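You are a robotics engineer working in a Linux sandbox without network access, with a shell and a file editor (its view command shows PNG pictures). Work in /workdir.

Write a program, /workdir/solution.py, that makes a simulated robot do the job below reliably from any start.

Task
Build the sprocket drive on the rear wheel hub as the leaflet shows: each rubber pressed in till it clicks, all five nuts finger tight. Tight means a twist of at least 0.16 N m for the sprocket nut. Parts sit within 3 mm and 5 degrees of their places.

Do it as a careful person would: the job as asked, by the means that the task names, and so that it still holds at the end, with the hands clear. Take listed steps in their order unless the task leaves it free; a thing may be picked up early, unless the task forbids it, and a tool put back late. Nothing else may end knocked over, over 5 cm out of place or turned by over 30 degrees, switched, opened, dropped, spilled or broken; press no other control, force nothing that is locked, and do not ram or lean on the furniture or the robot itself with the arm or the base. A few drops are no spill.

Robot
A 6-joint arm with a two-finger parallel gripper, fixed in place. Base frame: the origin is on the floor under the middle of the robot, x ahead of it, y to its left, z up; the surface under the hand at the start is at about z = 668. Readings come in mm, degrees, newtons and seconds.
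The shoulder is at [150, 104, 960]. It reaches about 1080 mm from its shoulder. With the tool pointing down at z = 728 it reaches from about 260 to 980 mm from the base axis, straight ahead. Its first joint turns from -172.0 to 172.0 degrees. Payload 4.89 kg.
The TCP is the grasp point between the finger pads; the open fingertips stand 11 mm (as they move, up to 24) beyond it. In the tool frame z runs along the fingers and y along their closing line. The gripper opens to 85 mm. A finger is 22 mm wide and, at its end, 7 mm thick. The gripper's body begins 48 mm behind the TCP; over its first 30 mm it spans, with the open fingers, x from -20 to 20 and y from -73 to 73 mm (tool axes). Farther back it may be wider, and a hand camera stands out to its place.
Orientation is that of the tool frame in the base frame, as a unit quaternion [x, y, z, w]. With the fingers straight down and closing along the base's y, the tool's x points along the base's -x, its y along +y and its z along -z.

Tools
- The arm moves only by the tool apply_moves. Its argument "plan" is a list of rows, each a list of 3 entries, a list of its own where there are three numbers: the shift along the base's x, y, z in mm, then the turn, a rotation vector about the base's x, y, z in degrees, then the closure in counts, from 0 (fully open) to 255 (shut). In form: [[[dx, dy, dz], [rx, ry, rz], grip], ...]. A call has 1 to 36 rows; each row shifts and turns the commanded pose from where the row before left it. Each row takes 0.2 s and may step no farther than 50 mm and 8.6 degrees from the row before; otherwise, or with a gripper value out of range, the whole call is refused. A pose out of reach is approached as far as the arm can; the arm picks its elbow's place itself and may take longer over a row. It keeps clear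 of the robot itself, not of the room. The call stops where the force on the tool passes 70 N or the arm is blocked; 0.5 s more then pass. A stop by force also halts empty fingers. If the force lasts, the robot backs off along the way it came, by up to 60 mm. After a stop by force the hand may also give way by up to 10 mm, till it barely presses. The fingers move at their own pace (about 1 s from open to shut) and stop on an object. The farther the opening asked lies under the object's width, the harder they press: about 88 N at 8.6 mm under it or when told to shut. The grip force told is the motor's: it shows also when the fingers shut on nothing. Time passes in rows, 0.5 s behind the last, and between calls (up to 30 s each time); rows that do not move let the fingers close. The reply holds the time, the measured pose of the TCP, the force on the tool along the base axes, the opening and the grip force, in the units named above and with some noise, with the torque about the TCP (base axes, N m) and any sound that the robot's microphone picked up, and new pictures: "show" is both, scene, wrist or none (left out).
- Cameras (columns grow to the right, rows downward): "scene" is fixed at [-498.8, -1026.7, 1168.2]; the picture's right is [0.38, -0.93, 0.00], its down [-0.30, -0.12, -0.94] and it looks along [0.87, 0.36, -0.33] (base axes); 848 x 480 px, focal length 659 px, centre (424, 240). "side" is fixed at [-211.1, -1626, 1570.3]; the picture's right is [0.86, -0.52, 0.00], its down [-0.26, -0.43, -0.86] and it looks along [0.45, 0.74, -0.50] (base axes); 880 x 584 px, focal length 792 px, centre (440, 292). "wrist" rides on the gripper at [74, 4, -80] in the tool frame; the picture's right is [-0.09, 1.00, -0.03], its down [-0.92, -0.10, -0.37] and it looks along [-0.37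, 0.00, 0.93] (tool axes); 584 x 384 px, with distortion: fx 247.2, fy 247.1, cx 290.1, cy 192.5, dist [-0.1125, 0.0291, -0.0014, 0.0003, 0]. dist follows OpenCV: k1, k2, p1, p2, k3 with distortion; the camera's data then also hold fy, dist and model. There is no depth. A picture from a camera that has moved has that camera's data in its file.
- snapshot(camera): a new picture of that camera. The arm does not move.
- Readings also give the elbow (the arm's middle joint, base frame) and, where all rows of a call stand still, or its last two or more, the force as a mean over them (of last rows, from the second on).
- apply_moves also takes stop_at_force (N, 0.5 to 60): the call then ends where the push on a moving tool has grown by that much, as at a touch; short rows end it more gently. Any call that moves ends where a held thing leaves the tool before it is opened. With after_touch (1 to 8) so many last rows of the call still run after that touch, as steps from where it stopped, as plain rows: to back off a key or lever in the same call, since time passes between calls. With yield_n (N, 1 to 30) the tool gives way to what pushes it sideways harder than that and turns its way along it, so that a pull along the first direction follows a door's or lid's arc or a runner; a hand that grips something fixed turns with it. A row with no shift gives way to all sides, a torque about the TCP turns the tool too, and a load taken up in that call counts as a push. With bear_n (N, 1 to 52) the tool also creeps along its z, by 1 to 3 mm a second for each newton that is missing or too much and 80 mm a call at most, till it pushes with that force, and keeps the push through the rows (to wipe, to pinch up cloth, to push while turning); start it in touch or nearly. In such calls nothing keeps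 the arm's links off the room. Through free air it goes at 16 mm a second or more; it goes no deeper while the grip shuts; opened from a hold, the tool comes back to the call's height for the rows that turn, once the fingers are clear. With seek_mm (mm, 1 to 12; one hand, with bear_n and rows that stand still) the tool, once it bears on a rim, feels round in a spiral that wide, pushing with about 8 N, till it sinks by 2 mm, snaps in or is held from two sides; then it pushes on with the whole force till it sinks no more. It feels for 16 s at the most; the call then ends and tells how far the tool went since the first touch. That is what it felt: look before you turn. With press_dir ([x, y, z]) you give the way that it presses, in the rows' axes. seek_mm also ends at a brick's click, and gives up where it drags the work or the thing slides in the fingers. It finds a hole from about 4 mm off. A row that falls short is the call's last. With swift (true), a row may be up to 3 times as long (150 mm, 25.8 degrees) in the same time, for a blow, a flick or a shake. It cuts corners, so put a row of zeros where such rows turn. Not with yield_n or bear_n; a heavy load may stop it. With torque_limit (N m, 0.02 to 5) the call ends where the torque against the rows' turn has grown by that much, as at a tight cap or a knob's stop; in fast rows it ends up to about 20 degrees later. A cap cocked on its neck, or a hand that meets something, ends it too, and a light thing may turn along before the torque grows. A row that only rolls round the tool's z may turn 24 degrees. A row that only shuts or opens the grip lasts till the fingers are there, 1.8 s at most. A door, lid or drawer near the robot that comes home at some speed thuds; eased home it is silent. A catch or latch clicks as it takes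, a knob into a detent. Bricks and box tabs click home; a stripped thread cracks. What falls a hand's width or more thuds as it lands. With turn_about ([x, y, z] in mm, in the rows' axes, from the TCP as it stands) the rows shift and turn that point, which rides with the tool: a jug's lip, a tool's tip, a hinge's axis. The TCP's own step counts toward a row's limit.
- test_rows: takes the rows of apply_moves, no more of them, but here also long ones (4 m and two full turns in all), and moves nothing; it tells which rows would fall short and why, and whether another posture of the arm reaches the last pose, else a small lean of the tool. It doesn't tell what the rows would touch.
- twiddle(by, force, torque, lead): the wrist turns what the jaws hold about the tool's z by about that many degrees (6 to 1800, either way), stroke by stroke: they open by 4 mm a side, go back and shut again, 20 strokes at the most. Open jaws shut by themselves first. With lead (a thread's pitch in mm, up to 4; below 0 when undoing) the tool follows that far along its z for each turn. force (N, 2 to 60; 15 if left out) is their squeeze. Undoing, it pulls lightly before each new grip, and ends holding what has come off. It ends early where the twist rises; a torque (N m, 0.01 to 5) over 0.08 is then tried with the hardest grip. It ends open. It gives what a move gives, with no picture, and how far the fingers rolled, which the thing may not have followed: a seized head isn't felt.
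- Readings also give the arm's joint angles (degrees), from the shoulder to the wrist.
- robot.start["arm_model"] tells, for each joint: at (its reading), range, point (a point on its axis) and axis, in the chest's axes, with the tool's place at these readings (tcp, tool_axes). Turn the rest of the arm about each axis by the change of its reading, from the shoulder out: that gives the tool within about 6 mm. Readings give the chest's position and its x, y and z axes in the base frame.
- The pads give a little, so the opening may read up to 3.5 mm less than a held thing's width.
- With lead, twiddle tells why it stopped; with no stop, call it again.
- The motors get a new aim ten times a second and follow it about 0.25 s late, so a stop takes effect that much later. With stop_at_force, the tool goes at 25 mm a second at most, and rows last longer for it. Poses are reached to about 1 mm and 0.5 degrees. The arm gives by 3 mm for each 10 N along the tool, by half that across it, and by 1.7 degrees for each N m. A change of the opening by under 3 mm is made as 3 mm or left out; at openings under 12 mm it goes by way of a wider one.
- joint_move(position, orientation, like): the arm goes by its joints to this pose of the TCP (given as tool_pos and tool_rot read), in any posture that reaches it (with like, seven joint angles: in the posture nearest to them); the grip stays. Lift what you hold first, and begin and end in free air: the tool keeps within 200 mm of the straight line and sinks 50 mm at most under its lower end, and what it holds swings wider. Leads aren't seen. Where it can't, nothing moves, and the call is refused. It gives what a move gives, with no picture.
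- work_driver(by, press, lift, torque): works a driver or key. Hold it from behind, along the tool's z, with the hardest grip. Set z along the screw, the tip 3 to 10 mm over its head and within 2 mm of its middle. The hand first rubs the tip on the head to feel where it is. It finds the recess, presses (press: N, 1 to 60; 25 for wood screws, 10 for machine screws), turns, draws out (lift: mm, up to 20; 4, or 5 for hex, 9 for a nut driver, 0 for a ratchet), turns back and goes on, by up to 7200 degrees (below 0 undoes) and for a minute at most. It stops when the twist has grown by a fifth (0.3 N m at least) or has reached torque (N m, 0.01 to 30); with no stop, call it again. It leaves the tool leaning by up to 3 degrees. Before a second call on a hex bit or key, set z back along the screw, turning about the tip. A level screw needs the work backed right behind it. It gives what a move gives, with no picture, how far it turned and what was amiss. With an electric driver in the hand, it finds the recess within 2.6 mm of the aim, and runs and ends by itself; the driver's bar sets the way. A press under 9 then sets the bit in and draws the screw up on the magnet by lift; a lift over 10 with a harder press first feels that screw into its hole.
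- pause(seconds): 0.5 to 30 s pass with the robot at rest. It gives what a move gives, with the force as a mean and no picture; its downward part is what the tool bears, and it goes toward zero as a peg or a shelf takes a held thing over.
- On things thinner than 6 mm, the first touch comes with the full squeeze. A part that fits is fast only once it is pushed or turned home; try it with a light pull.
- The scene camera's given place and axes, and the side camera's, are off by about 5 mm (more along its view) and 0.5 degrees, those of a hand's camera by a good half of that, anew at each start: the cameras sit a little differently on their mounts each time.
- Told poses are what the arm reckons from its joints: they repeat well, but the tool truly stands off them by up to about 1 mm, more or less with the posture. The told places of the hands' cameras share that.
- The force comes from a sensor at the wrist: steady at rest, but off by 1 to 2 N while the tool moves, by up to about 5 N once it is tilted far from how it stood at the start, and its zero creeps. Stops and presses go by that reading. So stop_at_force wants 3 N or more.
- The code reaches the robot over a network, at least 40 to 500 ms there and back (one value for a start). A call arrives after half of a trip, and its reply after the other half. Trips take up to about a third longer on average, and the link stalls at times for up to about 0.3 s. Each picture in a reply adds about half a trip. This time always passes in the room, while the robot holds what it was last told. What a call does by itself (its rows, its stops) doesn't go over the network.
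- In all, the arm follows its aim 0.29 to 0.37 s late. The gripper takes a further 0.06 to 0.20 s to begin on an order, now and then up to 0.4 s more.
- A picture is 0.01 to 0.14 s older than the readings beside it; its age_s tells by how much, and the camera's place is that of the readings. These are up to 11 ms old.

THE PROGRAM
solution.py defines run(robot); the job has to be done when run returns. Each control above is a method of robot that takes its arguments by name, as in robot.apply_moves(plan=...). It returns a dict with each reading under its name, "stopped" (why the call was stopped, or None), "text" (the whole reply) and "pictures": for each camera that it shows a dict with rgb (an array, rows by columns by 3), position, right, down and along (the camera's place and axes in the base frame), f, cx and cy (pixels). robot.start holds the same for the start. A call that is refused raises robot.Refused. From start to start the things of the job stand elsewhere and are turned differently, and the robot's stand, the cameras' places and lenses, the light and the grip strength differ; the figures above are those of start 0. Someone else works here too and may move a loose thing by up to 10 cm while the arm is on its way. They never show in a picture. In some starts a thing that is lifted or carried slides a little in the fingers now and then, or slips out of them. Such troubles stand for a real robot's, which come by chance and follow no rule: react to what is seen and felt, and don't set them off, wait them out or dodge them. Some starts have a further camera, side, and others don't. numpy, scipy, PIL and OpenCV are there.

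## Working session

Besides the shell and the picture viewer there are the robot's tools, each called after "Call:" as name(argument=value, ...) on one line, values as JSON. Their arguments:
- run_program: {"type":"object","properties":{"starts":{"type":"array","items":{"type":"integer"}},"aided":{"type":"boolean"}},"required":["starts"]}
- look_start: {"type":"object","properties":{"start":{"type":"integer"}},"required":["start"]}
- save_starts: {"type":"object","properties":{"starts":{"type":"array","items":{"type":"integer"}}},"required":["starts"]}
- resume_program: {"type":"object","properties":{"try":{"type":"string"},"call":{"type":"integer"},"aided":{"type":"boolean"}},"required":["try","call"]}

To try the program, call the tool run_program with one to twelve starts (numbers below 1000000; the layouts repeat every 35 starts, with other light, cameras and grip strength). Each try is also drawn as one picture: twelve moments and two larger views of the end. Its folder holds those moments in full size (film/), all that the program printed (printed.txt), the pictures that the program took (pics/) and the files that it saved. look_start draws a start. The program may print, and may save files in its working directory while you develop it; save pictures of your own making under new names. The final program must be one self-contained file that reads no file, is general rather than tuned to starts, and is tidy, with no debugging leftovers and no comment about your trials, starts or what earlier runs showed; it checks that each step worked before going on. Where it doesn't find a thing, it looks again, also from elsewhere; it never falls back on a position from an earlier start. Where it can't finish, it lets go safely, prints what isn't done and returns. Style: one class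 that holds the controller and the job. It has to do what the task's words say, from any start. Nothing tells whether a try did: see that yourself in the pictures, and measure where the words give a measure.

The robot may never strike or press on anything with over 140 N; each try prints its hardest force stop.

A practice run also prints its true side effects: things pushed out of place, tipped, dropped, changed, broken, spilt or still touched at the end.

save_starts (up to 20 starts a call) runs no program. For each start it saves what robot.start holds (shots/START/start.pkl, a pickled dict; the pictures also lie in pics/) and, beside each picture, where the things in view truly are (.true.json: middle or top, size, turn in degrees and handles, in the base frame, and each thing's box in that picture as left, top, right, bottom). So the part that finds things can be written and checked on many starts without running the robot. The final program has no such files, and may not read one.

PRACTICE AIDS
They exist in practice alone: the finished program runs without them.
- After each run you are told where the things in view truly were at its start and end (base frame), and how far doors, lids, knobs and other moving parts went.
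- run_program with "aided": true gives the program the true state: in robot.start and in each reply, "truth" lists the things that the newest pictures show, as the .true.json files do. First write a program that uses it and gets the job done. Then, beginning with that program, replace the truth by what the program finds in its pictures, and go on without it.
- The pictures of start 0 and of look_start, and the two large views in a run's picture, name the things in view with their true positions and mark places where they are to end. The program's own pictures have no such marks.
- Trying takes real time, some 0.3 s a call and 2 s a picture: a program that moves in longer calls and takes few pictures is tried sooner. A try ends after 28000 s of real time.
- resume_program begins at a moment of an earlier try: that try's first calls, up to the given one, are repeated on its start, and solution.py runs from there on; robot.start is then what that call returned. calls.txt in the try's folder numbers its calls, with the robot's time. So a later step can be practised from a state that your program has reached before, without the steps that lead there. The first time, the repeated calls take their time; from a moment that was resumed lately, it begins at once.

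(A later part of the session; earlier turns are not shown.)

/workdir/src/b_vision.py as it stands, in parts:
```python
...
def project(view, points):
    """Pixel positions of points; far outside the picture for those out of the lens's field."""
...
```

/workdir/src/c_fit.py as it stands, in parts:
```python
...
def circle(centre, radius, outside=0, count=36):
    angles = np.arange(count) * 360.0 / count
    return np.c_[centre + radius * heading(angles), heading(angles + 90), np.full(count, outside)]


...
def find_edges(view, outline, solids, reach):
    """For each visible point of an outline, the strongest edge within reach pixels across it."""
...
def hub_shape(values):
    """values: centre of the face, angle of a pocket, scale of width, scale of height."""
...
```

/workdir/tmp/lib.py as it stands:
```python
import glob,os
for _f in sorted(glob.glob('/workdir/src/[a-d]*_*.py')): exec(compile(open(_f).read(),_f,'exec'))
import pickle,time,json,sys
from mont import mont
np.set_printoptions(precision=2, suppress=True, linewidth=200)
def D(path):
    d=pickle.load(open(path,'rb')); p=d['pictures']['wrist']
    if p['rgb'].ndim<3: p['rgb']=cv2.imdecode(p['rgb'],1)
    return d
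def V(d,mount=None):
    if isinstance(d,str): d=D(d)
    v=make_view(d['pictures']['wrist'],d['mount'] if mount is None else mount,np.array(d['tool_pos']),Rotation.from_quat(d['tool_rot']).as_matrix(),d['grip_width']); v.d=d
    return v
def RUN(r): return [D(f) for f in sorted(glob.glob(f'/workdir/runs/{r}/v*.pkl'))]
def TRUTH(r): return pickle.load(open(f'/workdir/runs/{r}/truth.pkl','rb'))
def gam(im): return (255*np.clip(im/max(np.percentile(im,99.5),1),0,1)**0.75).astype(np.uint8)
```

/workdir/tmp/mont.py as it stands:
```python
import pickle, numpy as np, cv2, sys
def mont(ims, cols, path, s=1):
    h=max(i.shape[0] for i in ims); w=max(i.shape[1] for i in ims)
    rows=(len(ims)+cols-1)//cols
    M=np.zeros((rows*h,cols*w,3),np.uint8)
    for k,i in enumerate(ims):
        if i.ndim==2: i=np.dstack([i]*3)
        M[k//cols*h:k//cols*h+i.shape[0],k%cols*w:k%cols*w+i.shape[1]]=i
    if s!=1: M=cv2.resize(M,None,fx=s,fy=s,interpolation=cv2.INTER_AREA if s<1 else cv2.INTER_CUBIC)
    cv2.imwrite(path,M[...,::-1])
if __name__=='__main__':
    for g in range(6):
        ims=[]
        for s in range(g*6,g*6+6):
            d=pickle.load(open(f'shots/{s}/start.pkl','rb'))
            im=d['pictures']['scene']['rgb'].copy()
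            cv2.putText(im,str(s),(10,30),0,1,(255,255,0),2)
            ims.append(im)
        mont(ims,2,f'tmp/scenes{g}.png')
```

Call:
run_program(starts=[5,18], aided=true)

```text
start 5: the program ran to its end; ended at 635 s after 331 calls; force stops 0; side effects: none; picture: runs/010_start5/film.png
truly, at the start (base frame, mm): distance sleeve middle [483.0, -474.0, 784.0], turned -130.0 degrees; sprocket carrier middle [693.0, -134.0, 805.0], turned 61.0 degrees; rear sprocket middle [650.0, -516.0, 798.0], turned 131.0 degrees; wheel spacer middle [574.0, -159.0, 786.0], turned 56.0 degrees; cush rubber middle [715.0, 27.0, 791.0], turned 78.0 degrees; cush rubber middle [635.0, 94.0, 791.0], turned 95.0 degrees; cush rubber middle [471.0, -148.0, 791.0], turned 118.0 degrees; cush rubber middle [442.0, -87.0, 791.0], turned -120.0 degrees; cush rubber middle [530.0, -449.0, 791.0], turned 125.0 degrees; sprocket nut middle [791.0, -305.0, 785.0], turned -59.0 degrees; sprocket nut middle [431.0, -372.0, 785.0], turned 127.0 degrees; sprocket nut middle [497.0, -546.0, 785.0], turned 141.0 degrees; sprocket nut middle [473.0, -321.0, 785.0], turned 75.0 degrees; sprocket nut middle [322.0, -386.0, 785.0], turned -97.0 degrees
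truly, at the end (base frame, mm): distance sleeve middle [483.0, -474.0, 784.0], turned -130.0 degrees; sprocket carrier middle [659.0, -304.0, 857.0], turned 48.0 degrees; rear sprocket middle [650.0, -516.0, 798.0], turned 131.0 degrees; wheel spacer middle [574.0, -159.0, 786.0], turned 56.0 degrees; cush rubber middle [715.0, 27.0, 791.0], turned 78.0 degrees; cush rubber middle [635.0, 94.0, 791.0], turned 95.0 degrees; cush rubber middle [471.0, -148.0, 791.0], turned 118.0 degrees; cush rubber middle [442.0, -87.0, 791.0], turned -120.0 degrees; cush rubber middle [530.0, -449.0, 791.0], turned 125.0 degrees; sprocket nut middle [791.0, -305.0, 785.0], turned -59.0 degrees; sprocket nut middle [431.0, -372.0, 785.0], turned 127.0 degrees; sprocket nut middle [497.0, -546.0, 785.0], turned 141.0 degrees; sprocket nut middle [473.0, -321.0, 785.0], turned 75.0 degrees; sprocket nut middle [322.0, -386.0, 785.0], turned -97.0 degrees; sprocket rest middle [660.0, -524.0, 787.0], turned -113.0 degrees; hub leaflet middle [952.0, -321.0, 919.0], turned -99.0 degrees
18] F[-0.3, -1.0, 1.9] T[-0.07, 0.28, 0.0] w8.2 f0.4  
stroke 3298 j145.9: t596.2 d[-59.05   9.97  43.88] F[1.6, -0.5, 5.7] T[-0.01, 0.14, 0.02] w7.9 f0.0  
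   truth sprocket nut [-185.05  -16.83  -72.22] 75.0 0
 regrip j-153.9: t605.6 d[-59.85  10.27  43.08] F[-2.1, -0.5, 2.3] T[0.0, 0.26, -0.03] w8.9 f1.5  
real 354.34156250953674
open j-153.9: t607.7 d[-59.95  10.27  43.18] F[1.2, 0.0, -0.4] T[0.02, 0.19, 0.0] w27.7 f0.0  
hard j-153.9: t610.9 d[-59.95  10.27  43.48] F[0.7, 0.4, 0.1] T[-0.03, 0.11, 0.0] w0.0 f41.6  
  step j-152.3: t611.9 d[-59.35   9.97  43.48] F[-0.6, 1.0, 3.0] T[-0.07, 0.15, 0.01] w0.0 f41.6  
  step j-150.2: t613.0 d[-59.35   9.87  43.48] F[0.1, 0.4, 2.7] T[-0.06, 0.05, 0.02] w0.0 f41.7  
  step j-148.2: t614.1 d[-59.15   9.77  43.48] F[0.6, 0.2, 3.0] T[-0.06, 0.13, 0.03] w0.0 f42.1  
  step j-146.0: t615.2 d[-59.15   9.67  43.48] F[1.1, 0.9, 2.7] T[-0.18, 0.2, 0.01] w0.0 f41.9  
  step j-144.0: t616.2 d[-59.15   9.67  43.48] F[0.8, 0.5, 2.8] T[-0.07, 0.16, 0.02] w0.0 f41.4  
  step j-142.2: t617.3 d[-59.15   9.57  43.48] F[0.9, 0.0, 2.7] T[0.03, 0.14, 0.02] w0.0 f41.7  
   truth sprocket nut [-185.05  -16.83  -72.22] 75.0 0
  step j-140.0: t618.7 d[-59.15   9.57  43.48] F[0.6, 0.4, 2.9] T[-0.08, 0.13, 0.01] w0.0 f41.5  
  step j-138.2: t619.8 d[-59.15   9.57  43.48] F[0.8, 0.1, 3.0] T[-0.03, 0.16, 0.03] w0.0 f41.7  
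  step j-136.0: t620.9 d[-59.15   9.57  43.48] F[1.6, -0.5, 3.0] T[0.03, 0.26, 0.02] w0.0 f41.4  
  step j-134.3: t621.9 d[-59.15   9.47  43.48] F[1.0, -0.4, 2.3] T[0.04, 0.16, 0.02] w0.0 f41.9  
  step j-132.3: t623.0 d[-59.15   9.47  43.48] F[1.0, -0.1, 2.9] T[-0.01, 0.19, 0.04] w0.0 f41.6  
  step j-130.0: t624.1 d[-58.85   9.97  43.48] F[0.5, -1.3, 2.9] T[-0.04, 0.19, 0.01] w0.0 f42.3  
   truth sprocket nut [-185.05  -16.83  -72.22] 75.0 0
  step j-125.3: t625.5 d[-58.95  10.07  43.48] F[1.4, -0.4, 2.6] T[0.07, 0.3, 0.04] w0.0 f41.4  
  step j-120.1: t626.6 d[-59.05  10.27  43.48] F[1.2, 0.1, 2.3] T[0.0, 0.12, 0.01] w0.0 f41.5  
  step j-115.1: t627.6 d[-59.25  10.67  43.58] F[1.0, 0.0, 3.3] T[0.05, 0.17, 0.02] w0.0 f41.7  
  step j-110.1: t628.7 d[-59.35  10.87  43.58] F[1.2, 0.0, 3.7] T[0.08, 0.2, 0.04] w0.0 f41.8  
  step j-105.1: t629.8 d[-59.75  10.37  43.58] F[0.8, 0.4, 3.5] T[0.01, 0.17, 0.02] w0.0 f41.5  
  step j-100.2: t630.9 d[-59.75  10.47  43.48] F[1.1, 0.8, 2.7] T[0.0, 0.2, 0.01] w0.0 f41.8  
   truth sprocket nut [-185.05  -16.83  -72.22] 75.0 0
   truth sprocket nut [-185.05  -16.83  -72.22] 75.0 0

start 18: the program ran to its end; ended at 467 s after 267 calls; force stops 0; side effects: none; picture: runs/010_start18/film.png
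truly, at the start (base frame, mm): distance sleeve middle [422.0, -297.0, 757.0], turned -160.0 degrees; sprocket carrier middle [750.0, 166.0, 780.0], turned 57.0 degrees; rear sprocket middle [784.0, -203.0, 769.0], turned 174.0 degrees; wheel spacer middle [455.0, 317.0, 759.0], turned 164.0 degrees; cush rubber middle [429.0, 200.0, 765.0], turned -6.0 degrees; cush rubber middle [610.0, 19.0, 765.0], turned -112.0 degrees; cush rubber middle [670.0, -157.0, 765.0], turned -19.0 degrees; cush rubber middle [498.0, 70.0, 765.0], turned -107.0 degrees; cush rubber middle [493.0, -29.0, 765.0], turned 52.0 degrees; sprocket nut middle [457.0, -84.0, 757.0], turned -44.0 degrees; sprocket nut middle [550.0, -108.0, 757.0], turned -87.0 degrees; sprocket nut middle [651.0, -242.0, 757.0], turned -172.0 degrees; sprocket nut middle [923.0, -193.0, 757.0], turned 120.0 degrees; sprocket nut middle [566.0, 49.0, 757.0], turned 119.0 degrees
truly, at the end (base frame, mm): distance sleeve middle [719.0, -2.0, 835.0], turned -117.0 degrees; sprocket carrier middle [752.0, 166.0, 780.0], turned 57.0 degrees; rear sprocket middle [785.0, -203.0, 769.0], turned 174.0 degrees; wheel spacer middle [455.0, 317.0, 759.0], turned 164.0 degrees; cush rubber middle [429.0, 200.0, 765.0], turned -6.0 degrees; cush rubber middle [610.0, 19.0, 765.0], turned -112.0 degrees; cush rubber middle [670.0, -157.0, 765.0], turned -19.0 degrees; cush rubber middle [498.0, 70.0, 765.0], turned -107.0 degrees; cush rubber middle [493.0, -29.0, 765.0], turned 52.0 degrees; sprocket nut middle [734.0, 24.0, 839.0], turned -64.0 degrees; sprocket nut middle [688.0, 50.0, 835.0], turned 168.0 degrees; sprocket nut middle [651.0, -242.0, 757.0], turned -172.0 degrees; sprocket nut middle [923.0, -193.0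, 757.0], turned 120.0 degrees; sprocket nut middle [566.0, 49.0, 757.0], turned 119.0 degrees; sprocket rest middle [790.0, -192.0, 758.0], turned -81.0 degrees; hub leaflet middle [1049.0, -51.0, 902.0], turned -82.0 degrees
 0.4] T[-0.04, -0.05, 0.0] w7.8 f0.1  
stroke 3299 j153.5: t432.2 d[-29.7   52.93  47.67] F[-0.3, 0.1, 0.0] T[-0.01, -0.06, -0.02] w7.8 f0.0  
   truth sprocket nut [-30.6   52.43  -0.53] 168.0 0
 regrip j-146.5: t440.4 d[-29.8   54.03  47.57] F[-0.2, -0.1, 0.0] T[0.0, -0.04, -0.01] w7.8 f0.0  
real 278.2307951450348
open j-146.5: t441.9 d[-29.8   54.03  47.57] F[0.1, 0.0, 0.0] T[-0.01, -0.01, 0.0] w26.6 f0.0  
hard j-146.5: t444.5 d[-29.8   54.03  47.57] F[0.1, 0.0, 0.2] T[-0.01, 0.0, -0.01] w0.0 f53.2  
  step j-144.3: t445.4 d[-29.8   54.03  47.57] F[0.1, 0.3, -0.2] T[-0.04, 0.03, -0.01] w0.0 f54.0  
  step j-142.8: t446.4 d[-29.8   54.03  47.57] F[0.0, 0.4, 0.0] T[-0.05, -0.01, -0.01] w0.0 f53.8  
  step j-140.6: t447.4 d[-29.8   54.03  47.57] F[0.0, 0.0, 0.1] T[-0.02, 0.0, 0.0] w0.0 f54.0  
  step j-138.5: t448.4 d[-29.8   53.93  47.57] F[0.0, 0.1, 0.2] T[-0.04, -0.02, 0.01] w0.0 f54.0  
  step j-136.8: t449.4 d[-29.8   53.93  47.57] F[0.2, 0.4, -0.4] T[-0.08, 0.03, -0.03] w0.0 f54.1  
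  step j-134.6: t450.4 d[-29.8   53.93  47.67] F[0.3, 0.1, -0.1] T[-0.04, 0.04, 0.0] w0.0 f53.4  
   truth sprocket nut [-30.6   52.43  -0.53] 168.0 0
  step j-132.4: t451.6 d[-29.8   53.93  47.67] F[0.1, 0.1, 0.0] T[-0.03, -0.01, -0.02] w0.0 f54.2  
  step j-130.6: t452.6 d[-29.8   53.93  47.57] F[0.0, 0.2, 0.6] T[-0.04, -0.03, -0.01] w0.0 f53.9  
  step j-128.6: t453.6 d[-29.8   53.93  47.57] F[0.1, 0.1, 0.5] T[-0.02, 0.0, -0.02] w0.0 f54.0  
  step j-126.6: t454.6 d[-29.8   53.93  47.67] F[-0.5, 0.1, 0.1] T[-0.02, -0.07, -0.02] w0.0 f53.6  
  step j-124.5: t455.6 d[-29.8   53.93  47.67] F[-0.1, 0.2, 0.0] T[-0.05, -0.03, 0.0] w0.0 f53.8  
  step j-122.5: t456.6 d[-29.8   53.93  47.67] F[-0.3, 0.7, 0.1] T[-0.11, -0.06, 0.0] w0.0 f53.7  
   truth sprocket nut [-30.6   52.43  -0.53] 168.0 0
  step j-117.5: t457.8 d[-29.8   53.93  47.67] F[0.2, 1.0, 0.0] T[-0.17, 0.02, -0.02] w0.0 f53.6  
  step j-112.5: t458.8 d[-29.8   53.93  47.67] F[0.3, 0.2, 0.2] T[-0.04, 0.06, 0.0] w0.0 f53.2  
  step j-107.7: t459.8 d[-29.8   53.93  47.67] F[0.2, 0.3, 0.3] T[-0.05, 0.0, -0.02] w0.0 f53.6  
  step j-102.6: t460.8 d[-29.8   53.93  47.67] F[-0.4, 0.2, 0.2] T[-0.03, -0.07, 0.0] w0.0 f53.4  
  step j-97.7: t461.7 d[-29.8   53.93  47.67] F[-0.1, 0.6, 0.2] T[-0.09, 0.01, -0.01] w0.0 f54.1  
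  step j-92.7: t462.7 d[-29.8   53.93  47.67] F[0.1, -0.2, 0.1] T[0.02, 0.0, 0.0] w0.0 f53.5  
   truth sprocket nut [-30.6   52.43  -0.53] 168.0 0
   truth sprocket nut [-30.6   52.43  -0.53] 168.0 0
```

```bash
cd /workdir; for r in runs/010_start5; do cut -c1-170 $r/printed.txt | sed 's/the force on the tool changed.*/TOUCH/' | head -120; done
```

```text
hub [ 658.05 -304.17  857.22] 63.09396684519622 1.1234077541590264 1.0038675943787065 [  1.26   6.08 -13.83  -0.37   0.27   0.09] 788.9570947573216
gripped sleeve 30.3 sc 0.72 [-0.19 -0.31 15.  ]: t63.8 d[-175.55 -170.43  -42.92] F[0.8, 0.6, 0.1] T[-0.09, 0.15, 0.03] w20.5 f0.1  
  in hand [ 0.89 -0.7   0.  ] 0.08 [ 1.33 -1.42 -0.31] 0.0 [0.2, 0.1, -0.1] 12
down -11.0: t79.5 d[ 1.05 -1.23 14.38] F[1.0, 0.2, 0.7] T[-0.04, 0.14, 0.0] w20.5 f0.0 stopped in row 29: TOUCH
gripped carrier 44.0 sc 0.82 [-0.74  0.45 35.15]: t102.6 d[ 34.05 169.77 -10.72] F[0.8, 0.3, -0.3] T[-0.06, 0.18, 0.03] w44.9 f51.8  
  in hand [-0.7  -1.03  0.  ] 0.62 [-0.55 -1.17 -0.29] 0.3 [0.6, 0.5, -5.0] 14
down top 85.8: t114.6 d[-0.05 -0.23 92.18] F[0.6, -0.6, 1.1] T[-0.02, 0.11, 0.01] w34.3 f0.1 stopped in row 7: TOUCH
   truth sprocket carrier [-1.05 -1.83 46.78] 43.0 31
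carrier [-0.43  0.06 41.83] 34.918571872133185 0.11778846153846154
gripped sprocket 36.8 sc 0.91 [-0.67 -0.18 11.75]: t150.7 d[  52.95 -207.43  -32.02] F[0.7, 0.1, -0.3] T[0.01, 0.14, 0.01] w26.4 f0.1  
  in hand [-0.56 -0.   -0.  ] 0.15 [-0.84  0.04 -0.21] 0.0 [1.1, -0.3, -0.5] 19
over: t161.3 d[28.75 54.77 89.28] F[0.3, 0.3, -0.5] T[-0.02, 0.06, 0.01] w26.4 f0.0  
   truth rear sprocket [  -8.05 -211.83  -59.22] 131.0 0
near: t167.5 d[28.75 54.87 64.68] F[1.1, 0.2, -0.3] T[-0.02, 0.18, 0.01] w26.4 f0.1  
   truth rear sprocket [  -8.05 -211.83  -59.22] 131.0 0
down top 10.7: t174.1 d[28.95 54.67 26.18] F[0.5, 1.1, 4.0] T[-0.07, 0.24, -0.01] w26.4 f0.2  
   truth rear sprocket [  -8.05 -211.83  -59.22] 131.0 0
open: t176.5 d[28.95 54.67 26.28] F[1.1, 0.2, 0.4] T[-0.03, 0.17, 0.0] w42.2 f0.0  
   truth rear sprocket [  -8.05 -211.83  -59.22] 131.0 0
   truth rear sprocket [  -8.05 -211.83  -59.22] 131.0 0
real 109.97377681732178
gripped nut 19.1 sc 0.85 [-0.46  0.43 15.  ]: t200.1 d[-336.95  -81.53  -42.12] F[0.7, 0.2, 0.0] T[-0.03, 0.13, 0.02] w8.9 f0.1  
  in hand [0. 0. 0.] 0.0 [0. 0. 0.] 0.0 [0.2, 0.8, -0.2] 26
down -9.0 j-145.9: t213.7 d[-8.55 58.97 53.28] F[0.9, 0.0, 0.7] T[0.01, 0.16, 0.0] w8.9 f0.1  
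push j-145.9: t214.8 d[-8.45 59.17 51.48] F[0.7, 0.2, 0.6] T[-0.04, 0.15, 0.03] w8.9 f0.0  
stroke 300 j153.9: t218.5 d[-8.05 59.37 50.08] F[0.5, 0.0, -0.2] T[0.01, 0.1, 0.02] w8.9 f0.2  
   truth sprocket nut [132.95  -0.83 -72.22] -59.0 0
 regrip j-146.2: t227.0 d[-9.35 58.77 51.58] F[0.5, -0.7, -0.2] T[0.11, 0.08, 0.0] w16.8 f0.0  
stroke 600 j153.8: t230.6 d[-9.15 58.87 50.28] F[0.4, -0.4, 0.1] T[0.03, 0.1, 0.01] w16.8 f0.2  
   truth sprocket nut [132.95  -0.83 -72.22] -59.0 0
 regrip j-146.2: t239.1 d[-9.05 58.87 50.58] F[0.9, 0.3, 0.1] T[-0.05, 0.18, -0.02] w16.8 f0.1  
stroke 900 j153.7: t243.2 d[-8.85 59.37 48.98] F[1.0, 0.6, 0.9] T[-0.07, 0.18, 0.01] w16.8 f0.0  
   truth sprocket nut [132.95  -0.83 -72.22] -59.0 0
 regrip j-146.1: t251.6 d[-8.75 59.27 49.28] F[0.8, 0.1, -0.1] T[0.0, 0.12, 0.02] w16.8 f0.2  
stroke 1200 j153.9: t255.3 d[-8.45 59.27 47.88] F[0.7, 0.8, 0.8] T[-0.12, 0.14, -0.01] w16.8 f0.1  
   truth sprocket nut [132.95  -0.83 -72.22] -59.0 0
 regrip j-146.0: t264.0 d[-8.35 59.07 49.08] F[0.5, -1.2, -0.1] T[0.19, 0.12, 0.02] w16.8 f0.1  
stroke 1499 j153.8: t267.6 d[-8.75 59.17 47.38] F[0.5, 0.6, 0.2] T[-0.07, 0.09, 0.01] w16.8 f0.0  
   truth sprocket nut [132.95  -0.83 -72.22] -59.0 0
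 regrip j-146.1: t276.3 d[-8.75 59.07 47.38] F[0.3, 0.2, -0.3] T[-0.01, 0.08, 0.01] w16.8 f0.0  
stroke 1799 j153.9: t280.0 d[-8.85 58.97 45.38] F[1.2, 0.2, 0.3] T[-0.07, 0.18, -0.01] w16.8 f0.1  
   truth sprocket nut [132.95  -0.83 -72.22] -59.0 0
 regrip j-146.0: t288.4 d[-8.85 58.97 45.68] F[0.7, 0.9, -0.6] T[-0.12, 0.12, 0.01] w16.8 f0.1  
stroke 2099 j153.6: t297.7 d[-8.95 58.57 45.38] F[1.2, 0.7, 0.2] T[-0.11, 0.19, 0.0] w16.8 f0.0  
   truth sprocket nut [132.95  -0.83 -72.22] -59.0 0
 regrip j-146.1: t305.9 d[-7.95 59.37 44.48] F[1.1, 0.9, 0.3] T[-0.12, 0.18, 0.02] w16.8 f0.0  
stroke 2399 j153.5: t315.3 d[-7.95 59.07 44.98] F[0.7, 0.0, -0.2] T[0.02, 0.13, 0.0] w16.8 f0.1  
   truth sprocket nut [132.95  -0.83 -72.22] -59.0 0
 regrip j-146.5: t323.5 d[-8.85 59.37 44.28] F[0.6, 0.4, 0.3] T[-0.05, 0.11, 0.01] w16.8 f0.0  
stroke 2698 j153.1: t332.8 d[-9.05 59.27 43.88] F[1.5, 0.0, 0.5] T[-0.01, 0.24, -0.02] w16.8 f0.0  
   truth sprocket nut [132.95  -0.83 -72.22] -59.0 0
 regrip j-146.7: t341.3 d[-8.65 58.97 43.78] F[1.3, 0.1, 2.7] T[-0.05, 0.18, 0.04] w16.8 f0.1  
stroke 2998 j153.1: t350.6 d[-8.65 59.47 42.78] F[0.1, 0.1, -0.4] T[-0.01, 0.03, -0.02] w16.8 f0.1  
   truth sprocket nut [132.95  -0.83 -72.22] -59.0 0
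 regrip j-146.9: t359.3 d[-9.05 58.87 43.78] F[0.5, 0.0, -0.4] T[0.01, 0.09, -0.01] w16.8 f0.0  
stroke 3298 j152.6: t369.0 d[-8.25 58.97 43.98] F[0.2, 0.5, -0.1] T[-0.06, 0.04, 0.03] w16.8 f0.1  
   truth sprocket nut [132.95  -0.83 -72.22] -59.0 0
 regrip j-147.2: t377.7 d[-9.15 58.97 43.98] F[-0.2, -0.2, 2.3] T[-0.08, 0.04, 0.0] w16.8 f0.8  
real 213.11776566505432
open j-147.2: t379.2 d[-9.25 59.07 42.68] F[0.5, 0.3, -0.1] T[-0.05, 0.09, 0.0] w26.7 f0.0  
hard j-147.2: t381.9 d[-9.25 59.27 43.48] F[-0.4, 1.2, 2.3] T[-0.11, 0.06, -0.03] w0.0 f42.0  
  step j-145.2: t383.0 d[-9.45 59.27 43.38] F[-0.4, 0.5, 2.4] T[-0.02, 0.1, 0.0] w0.0 f41.1  
  step j-143.1: t384.1 d[-9.55 59.17 43.38] F[0.5, 0.3, 2.7] T[-0.02, 0.18, 0.01] w0.0 f42.0  
  step j-140.9: t385.2 d[-8.95 59.77 43.48] F[-1.5, 1.7, 3.5] T[0.0, 0.17, -0.02] w0.0 f41.5  
  step j-139.1: t386.2 d[-8.95 59.67 43.48] F[-0.4, -0.2, 3.0] T[0.0, 0.01, 0.01] w0.0 f41.9  
  step j-137.1: t387.3 d[-8.95 59.57 43.48] F[0.3, 0.2, 2.9] T[-0.04, 0.16, 0.01] w0.0 f41.7  
  step j-135.0: t388.4 d[-9.05 59.57 43.48] F[-0.3, -0.2, 3.3] T[0.02, 0.07, 0.03] w0.0 f41.9  
   truth sprocket nut [132.95  -0.83 -72.22] -59.0 0
  step j-132.9: t389.8 d[-9.15 59.47 43.48] F[0.4, 0.7, 3.2] T[-0.12, 0.16, 0.04] w0.0 f42.1  
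  step j-130.9: t390.9 d[-9.25 59.47 43.48] F[0.8, 0.1, 2.5] T[-0.01, 0.18, 0.03] w0.0 f42.0  
   truth sprocket nut [132.95  -0.83 -72.22] -59.0 0
gripped nut 19.1 sc 0.91 [-0.47 -0.26 15.  ]: t417.9 d[-185.35  -16.73  -42.32] F[1.0, 0.8, 0.5] T[-0.12, 0.15, 0.08] w7.9 f0.1  
  in hand [0.3  1.76 0.  ] 0.1 [-0.49  2.82 -1.02] 1.3 [0.2, 0.5, -0.8] 41
down -10.2 j-153.0: t435.7 d[-58.45  11.07  51.88] F[0.3, 0.1, 0.1] T[-0.02, 0.1, 0.02] w7.9 f0.0  
push j-153.0: t436.8 d[-58.45  11.17  50.78] F[0.4, 0.4, 0.3] T[-0.06, 0.09, 0.03] w7.9 f0.0  
stroke 300 j146.9: t440.4 d[-57.85  10.97  49.28] F[0.2, 0.5, -0.3] T[-0.05, 0.04, 0.0] w7.9 f0.1  
   truth sprocket nut [-185.05  -16.83  -72.22] 75.0 0
 regrip j-153.1: t449.1 d[-59.35  10.27  50.28] F[1.3, 0.8, -0.5] T[-0.11, 0.22, 0.03] w7.9 f0.1  
stroke 600 j146.9: t452.7 d[-59.25  10.47  48.98] F[1.1, -0.3, -0.5] T[0.07, 0.19, 0.02] w7.9 f0.0  
   truth sprocket nut [-185.05  -16.83  -72.22] 75.0 0
 regrip j-152.9: t461.3 d[-58.75  10.47  49.08] F[0.1, -0.1, -0.4] T[0.03, 0.06, 0.0] w7.9 f0.0  
stroke 900 j146.7: t465.0 d[-58.95   9.87  48.48] F[0.7, 0.4, -0.2] T[-0.05, 0.13, -0.01] w7.9 f0.1  
   truth sprocket nut [-185.05  -16.83  -72.22] 75.0 0
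 regrip j-153.2: t473.6 d[-58.95  10.17  48.38] F[0.5, 0.3, -0.1] T[-0.02, 0.11, 0.0] w7.9 f0.1  
stroke 1200 j147.0: t477.3 d[-58.75  10.07  46.88] F[0.9, 0.2, 0.4] T[-0.03, 0.16, 0.01] w7.9 f0.1  
   truth sprocket nut [-185.05  -16.83  -72.22] 75.0 0
 regrip j-152.9: t485.9 d[-59.55  10.77  46.78] F[0.7, 0.4, -0.6] T[-0.06, 0.12, 0.01] w8.2 f0.1  
stroke 1500 j147.1: t489.6 d[-59.25  10.47  45.68] F[0.6, 0.0, 0.0] T[0.0, 0.13, 0.01] w8.2 f0.2  
   truth sprocket nut [-185.05  -16.83  -72.22] 75.0 0
 regrip j-152.7: t498.2 d[-58.75  11.17  45.38] F[0.8, 1.1, 0.0] T[-0.14, 0.15, 0.01] w8.9 f0.0  
stroke 1799 j146.8: t501.9 d[-58.55  11.27  44.08] F[1.0, -0.3, -0.8] T[0.05, 0.18, 0.0] w8.9 f0.0  
   truth sprocket nut [-185.05  -16.83  -72.22] 75.0 0
 regrip j-153.1: t510.5 d[-58.95  10.57  44.28] F[0.5, 1.0, 0.2] T[-0.12, 0.11, 0.0] w7.9 f0.1  
stroke 2099 j146.6: t519.9 d[-58.75  10.77  44.08] F[0.9, 0.2, -0.6] T[0.01, 0.14, 0.01] w7.9 f0.1  
   truth sprocket nut [-185.05  -16.83  -72.22] 75.0 0
 regrip j-153.0: t528.7 d[-59.15  10.37  43.98] F[0.8, 0.0, 1.3] T[-0.01, 0.16, 0.02] w7.9 f0.0  
stroke 2399 j146.8: t538.0 d[-59.15  10.77  44.08] F[0.7, -0.1, -1.0] T[0.01, 0.13, -0.02] w7.9 f0.1  
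   truth sprocket nut [-185.05  -16.83  -72.22] 75.0 0
 regrip j-153.6: t546.8 d[-59.85   9.67  43.88] F[0.5, -0.1, 2.8] T[-0.09, 0.3, 0.0] w7.9 f0.7  
stroke 2698 j146.2: t556.9 d[-59.25   9.97  43.68] F[2.2, 0.1, 5.6] T[-0.11, 0.16, 0.02] w7.9 f0.1  
   truth sprocket nut [-185.05  -16.83  -72.22] 75.0 0
 regrip j-153.5: t566.4 d[-60.35   9.57  42.98] F[-3.4, -0.7, 2.7] T[-0.05, 0.27, -0.03] w8.2 f2.1  
stroke 2998 j146.3: t577.5 d[-58.65   9.97  43.78] F[3.9, -0.7, 4.3] T[-0.14, 0.14, 0.04] w7.9 f0.6  
   truth sprocket nut [-185.05  -16.83  -72.22] 75.0 0
 regrip j-153.8: t586.8 d[-59.85   9.37  43.18] F[-0.3, -1.0, 1.9] T[-0.07, 0.28, 0.0] w8.2 f0.4  
stroke 3298 j145.9: t596.2 d[-59.05   9.97  43.88] F[1.6, -0.5, 5.7] T[-0.01, 0.14, 0.02] w7.9 f0.0  
   truth sprocket nut [-185.05  -16.83  -72.22] 75.0 0
 regrip j-153.9: t605.6 d[-59.85  10.27  43.08] F[-2.1, -0.5, 2.3] T[0.0, 0.26, -0.03] w8.9 f1.5  
real 354.34156250953674
open j-153.9: t607.7 d[-59.95  10.27  43.18] F[1.2, 0.0, -0.4] T[0.02, 0.19, 0.0] w27.7 f0.0  
hard j-153.9: t610.9 d[-59.95  10.27  43.48] F[0.7, 0.4, 0.1] T[-0.03, 0.11, 0.0] w0.0 f41.6  
  step j-152.3: t611.9 d[-59.35   9.97  43.48] F[-0.6, 1.0, 3.0] T[-0.07, 0.15, 0.01] w0.0 f41.6  
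  step j-150.2: t613.0 d[-59.35   9.87  43.48] F[0.1, 0.4, 2.7] T[-0.06, 0.05, 0.02] w0.0 f41.7  
  step j-148.2: t614.1 d[-59.15   9.77  43.48] F[0.6, 0.2, 3.0] T[-0.06, 0.13, 0.03] w0.0 f42.1  
  step j-146.0: t615.2 d[-59.15   9.67  43.48] F[1.1, 0.9, 2.7] T[-0.18, 0.2, 0.01] w0.0 f41.9  
  step j-144.0: t616.2 d[-59.15   9.67  43.48] F[0.8, 0.5, 2.8] T[-0.07, 0.16, 0.02] w0.0 f41.4  
  step j-142.2: t617.3 d[-59.15   9.57  43.48] F[0.9, 0.0, 2.7] T[0.03, 0.14, 0.02] w0.0 f41.7  
   truth sprocket nut [-185.05  -16.83  -72.22] 75.0 0
  step j-140.0: t618.7 d[-59.15   9.57  43.48] F[0.6, 0.4, 2.9] T[-0.08, 0.13, 0.01] w0.0 f41.5  
  step j-138.2: t619.8 d[-59.15   9.57  43.48] F[0.8, 0.1, 3.0] T[-0.03, 0.16, 0.03] w0.0 f41.7  
```

```bash
cd /workdir; cut -c1-170 runs/010_start18/printed.txt | head -14; cd tmp; cat > t22.py <<'E'
from lib import *
ims=[]
for run in ('010_start5','010_start18'):
    R=RUN(run); st=R[12]['state']; m=R[12]['mount']
    print([d['by'][:6] for d in R[:13]])
    for d in [d for d in R if d['by'] in('find_hub','measure_hub')][-8:]:
        v=V(d,m); o,s=hub_shape(np.r_[st['hub'],st['pocket'],st['wide'],st['tall']]); px=project(v,o[:,:3]); c=project(v,st['hub']).astype(int)
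        e=find_edges(v,o,s,1.5); miss=((px-e.pixels)*e.normal).sum(1)
        print(np.array(d['tool_pos'])-st['hub'],d['joint angles'][-1],round(float((abs(miss[e.found])<.5).sum()/e.visible.sum()),2), d['pictures']['wrist'].get('age_s'))
        im=cv2.resize(gam(v.rgb),None,fx=2,fy=2,interpolation=cv2.INTER_CUBIC)
        for p in px: cv2.circle(im,tuple((p*2+.5).round().astype(int)),1,(0,255,0),-1)
        ims.append(cv2.getRectSubPix(im,(320,320),tuple(map(float,c*2))))
mont(ims,4,'m.png')
E
python3 t22.py
```

```text
hub [718.6   -2.43 835.53] 10.664715401725237 1.1335259934396114 1.1426140792525794 [ 0.29  5.06 -2.23 -0.29  0.38  0.07] 757.8329930112382
gripped sleeve 30.6 sc 0.66 [-0.08 -0.1  12.26]: t76.0 d[-296.9  -295.17  -52.63] F[-0.2, 0.7, 0.3] T[-0.09, -0.04, -0.01] w30.7 f56.1  
  in hand [ 0.5  -1.01 -0.  ] 0.68 [ 0.21 -1.03  0.39] 0.0 [-0.2, 0.5, 0.1] 14
down 0.6: t91.8 d[ 1.    0.13 25.67] F[-0.5, 0.2, 1.3] T[-0.04, -0.07, 0.0] w30.7 f56.4 stopped in row 28: the force on the tool changed by as much  
gripped carrier 44.4 sc 0.88 [-0.18  0.03 36.11]: t113.9 d[ 30.5  168.43 -16.03] F[-0.2, 1.3, -0.2] T[-0.22, -0.06, 0.01] w45.1 f66.8  
  in hand [-0.14 -0.39 -0.  ] 0.13 [-0.12 -1.17 -0.07] -0.2 [0.1, 0.2, -0.2] 16
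down top 25.5: t129.4 d[-1.    0.23 28.87] F[0.3, 0.3, 0.6] T[-0.04, 0.05, -0.02] w34.4 f0.1  
   truth sprocket carrier [ 33.4  168.43 -55.53] 57.0 0
carrier [-0.58  0.89 45.34] 36.17130351010041 0.15625
gripped sprocket 37.2 sc 0.92 [-0.81 -0.05 12.48]: t162.3 d[ 106.3  -153.07  -38.53] F[-0.1, 0.6, 0.6] T[-0.09, -0.03, -0.01] w27.4 f0.1  
  in hand [ 0.32  0.41 -0.  ] 0.25 [ 0.65  1.26 -0.99] -0.0 [-0.3, 0.1, 0.5] 21
over: t171.7 d[ 7.2  62.93 97.07] F[0.2, 0.2, 0.4] T[-0.04, 0.01, 0.0] w27.4 f0.0  
   truth rear sprocket [  66.4  -200.57  -66.53] 174.0 0
near: t174.1 d[ 7.1  63.03 70.87] F[-0.1, 0.8, 0.9] T[-0.12, -0.03, 0.01] w27.4 f0.1  
['find_h', 'find_h', 'find_h', 'find_h', 'measur', 'measur', 'measur', 'measur', 'measur', 'measur', 'pick', 'pick', 'pick']
[-35.95 -72.13 264.68] -0.1 0.89 0.04
[ 29.35  52.17 264.48] 0.2 0.86 0.036
[18.05 66.17 95.48] -0.1 0.98 0.042
[-45.25 -56.53  95.38] 0.2 0.92 0.033
[-1.65 -1.13 95.48] -135.0 0.88 0.017
[-2.85 -0.93 95.58] -44.7 0.88 0.021
[-2.85 -1.03 95.58] 44.8 0.89 0.03
[-2.85 -1.23 95.68] 135.1 0.82 0.038
['find_h', 'find_h', 'find_h', 'find_h', 'find_h', 'find_h', 'measur', 'measur', 'measur', 'measur', 'measur', 'measur', 'pick']
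[ -3.5  -84.67 254.97] -0.1 0.92 0.034
[ -0.    55.03 254.17] 0.2 0.94 0.041
[-18.3   68.33 110.07] -0.2 0.99 0.018
[-19.9  -69.77 110.97] 0.2 0.94 0.026
[ -7.5   -0.77 110.47] -135.0 0.86 0.021
[ -5.7   -0.87 110.67] -45.3 0.91 0.023
[ -7.3   -0.67 110.57] 45.1 0.92 0.029
[ -7.1   -0.67 110.67] 134.9 0.85 0.045
```

View /workdir/tmp/m.png

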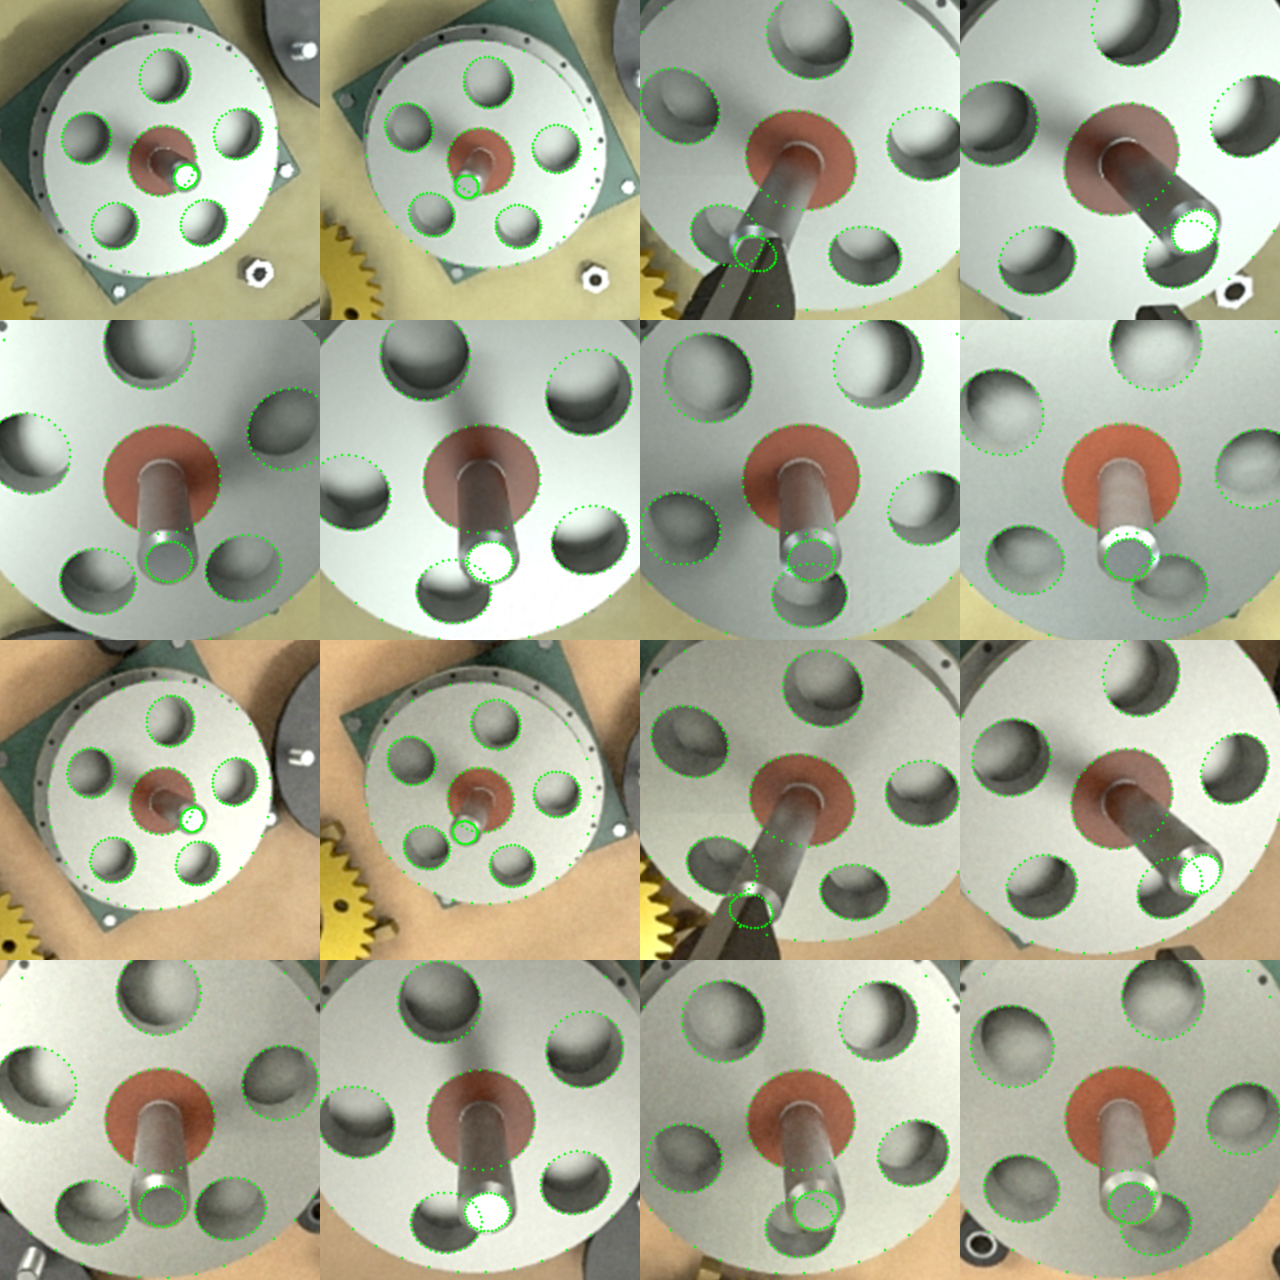

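```bash
cd /workdir
cat tmp/t4.py; cat src/x_collect.py; ls tmp runs/006_start20
```

```text
from lib import *
NAMES={'sleeve':'distance sleeve','rubber':'cush rubber','nut':'sprocket nut','spacer':'wheel spacer','carrier':'sprocket carrier','sprocket':'rear sprocket'}
def recal(r):
    ds=RUN(r); st=dict(ds[-1]['state']); m=ds[-1]['mount']
    vs=[V(d) for d in ds if d['by']=='find_hub'][-2:]+[V(d) for d in ds if d['by']=='measure_hub']
    x,sup=fit(hub_shape,np.r_[st['hub'],st['pocket'],st['wide'],st['tall'],m],np.r_[9,9,9,3,.05,.05,3,3,3,.4,.4,.4],vs,(6,4,2,1.5,1.5),calibrate=True)
    T=TRUTH(r); b=[t for t in T if t['name']=='sprocket carrier'][0]['foot_top_z'][0]
    white=np.median([tint(ring_colour(v,x[:3],60*x[4])) for v in vs],0)
    bt=np.median([tint(ring_colour(v,at_height(x[:3]-150*heading(bearing(x[:3]-ARM.root)),b),60)) for v in vs[:2]],0)
    return Record(hub=x[:3],wide=x[4],tall=x[5]*1.015,bench=b,white=white,bt=bt,T=T,views=[V(d,x[6:]) for d in ds if d['by']=='work'])
if __name__=='__main__':
  ims=[];R={}
  for r in ['006_start0','006_start7','006_start20','006_start34']:
    s=recal(r); print(r,s.white,s.bt)
    g=level_grid(at_height(s.hub-80*heading(bearing(s.hub-ARM.root)),s.bench),450,1.5)
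    B=[bare_bench(v,g,s.bt) for v in s.views[:6]]
    im=np.dstack([np.any([b[1] for b in B],0)*255,sum(b[1]*1. for b in B)/np.maximum(sum(b[0]*1. for b in B),1)*255,np.any([b[0] for b in B],0)*100]).astype(np.uint8); ims.append(im[::-1])
    for i,v in enumerate(s.views):
        for k in NAMES:
            h=(SMALL[k].height if k in SMALL else 51 if k=='carrier' else 20.7)*s.tall
            tr=np.array([t['centre'] for t in s.T if t['name']==NAMES[k]])
            c=at_height(v.d['tool_pos'],s.bench+h); half=250 if i<6 else 100
            for sc,top,a in spot_parts(v,k,c,half,s.wide,s.tall):
                if sc<0.25: continue
                rr=(SMALL[k].bore*.4+SMALL[k].radius*.6) if k in SMALL else 45 if k=='sprocket' else 14
                col=ring_colour(v,top,rr*s.wide); ok=apart(tr,top).min()<6
                if not has_colour(k,col,s.white):
                    if ok: print('colour rej',k,col)
                    continue
                x,sup=fit(lambda q:part_outline(k,q[:3],q[3],s.wide,s.tall),np.r_[top,a],[2,2,.01,5],[v],(2,1.5))
                dark=ring_colour(v,top,3.).sum()/col.sum()
                R.setdefault((k,i<6,ok),[]).append((round(float(sc),2),round(float(sup),2),round(float(dark),2)))
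  for k in sorted(R): print(k,len(R[k]),sorted(R[k],key=lambda t:(t[0]+t[1])*(1 if k[2] else -1))[:5],np.median(R[k],0))
  mont(ims,2,'m.png')
    def work(self):
        self.find_hub(); print('coarse', self.hub, self.pocket, self.wide, self._n)
        sup = self.measure_hub()
        T = self.robot.start['truth']
        g = lambda n: [t for t in T if t['name'] == n]
        ca = g('sprocket carrier')[0]
        _pk.dump(T, open('truth.pkl', 'wb'))
        print('hub', self.hub, f'R {apart(self.hub, ARM.root):.0f} sup {sup:.2f} w {self.wide:.3f} t {self.tall:.3f} D {ca["size"][0]/self.wide:.1f} H {ca["size"][2]/self.tall:.1f} bench err {self.bench-ca["foot_top_z"][0]:.1f}', self.mount)
        self.move(at_height(self.position - 60 * heading(bearing(self.hub - ARM.root)), self.hub[2] + 130))
        out = bearing(self.hub - ARM.root)
        for r, s in ((40, 0), (40, 260), (-200, 260), (-200, 0), (-200, -260), (40, -260)):
            self.look_from(at_height(self.hub + r * heading(out) + s * heading(out + 90), self.ceiling))
        for n, k, z in (('sprocket carrier', 0, 115), ('rear sprocket', 0, 115), ('cush rubber', 0, 60), ('sprocket nut', 0, 60), ('sprocket nut', 1, 60), ('distance sleeve', 0, 60), ('wheel spacer', 0, 60)):
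            p = sorted([np.array(t['centre']) for t in g(n)], key=lambda p: apart(p, ARM.root))[k]
            if z < 100 and (apart(p, self.hub) < 150 or apart(p, ARM.root) > 880): continue
            p = p - max(0, apart(p, ARM.root) - 830) * heading(bearing(p - ARM.root)) if z > 100 else p
            self.move(at_height(self.position, self.bench + 190))
            self.move(at_height(p - max(0, apart(p, ARM.root) - 800) * heading(bearing(p - ARM.root)), self.bench + 190))
            self.look_from(at_height(p, self.bench + z))


def run(robot):
    SprocketDrive(robot).work()
runs/006_start20:
calls.txt
film
film.png
pics
printed.txt
solution.py
truth.pkl
v001.pkl
v002.pkl
v003.pkl
v004.pkl
v005.pkl
v006.pkl
v007.pkl
v008.pkl
v009.pkl
v010.pkl
v011.pkl
v012.pkl
v013.pkl
v014.pkl
v015.pkl
v016.pkl
v017.pkl
v018.pkl
v019.pkl
v020.pkl
v021.pkl
v022.pkl
v023.pkl

tmp:
base.py
cam.py
fit0.py
fit1.py
lib.py
m.png
mont.py
scenes0.png
scenes1.png
scenes1s.png
scenes2.png
scenes2s.png
scenes3.png
scenes3s.png
scenes4.png
scenes4s.png
scenes5.png
scenes5s.png
show.py
t1.py
t2.py
t20.py
t21.py
t22.py
t3.py
t4.py
t5.py
t6.py
```

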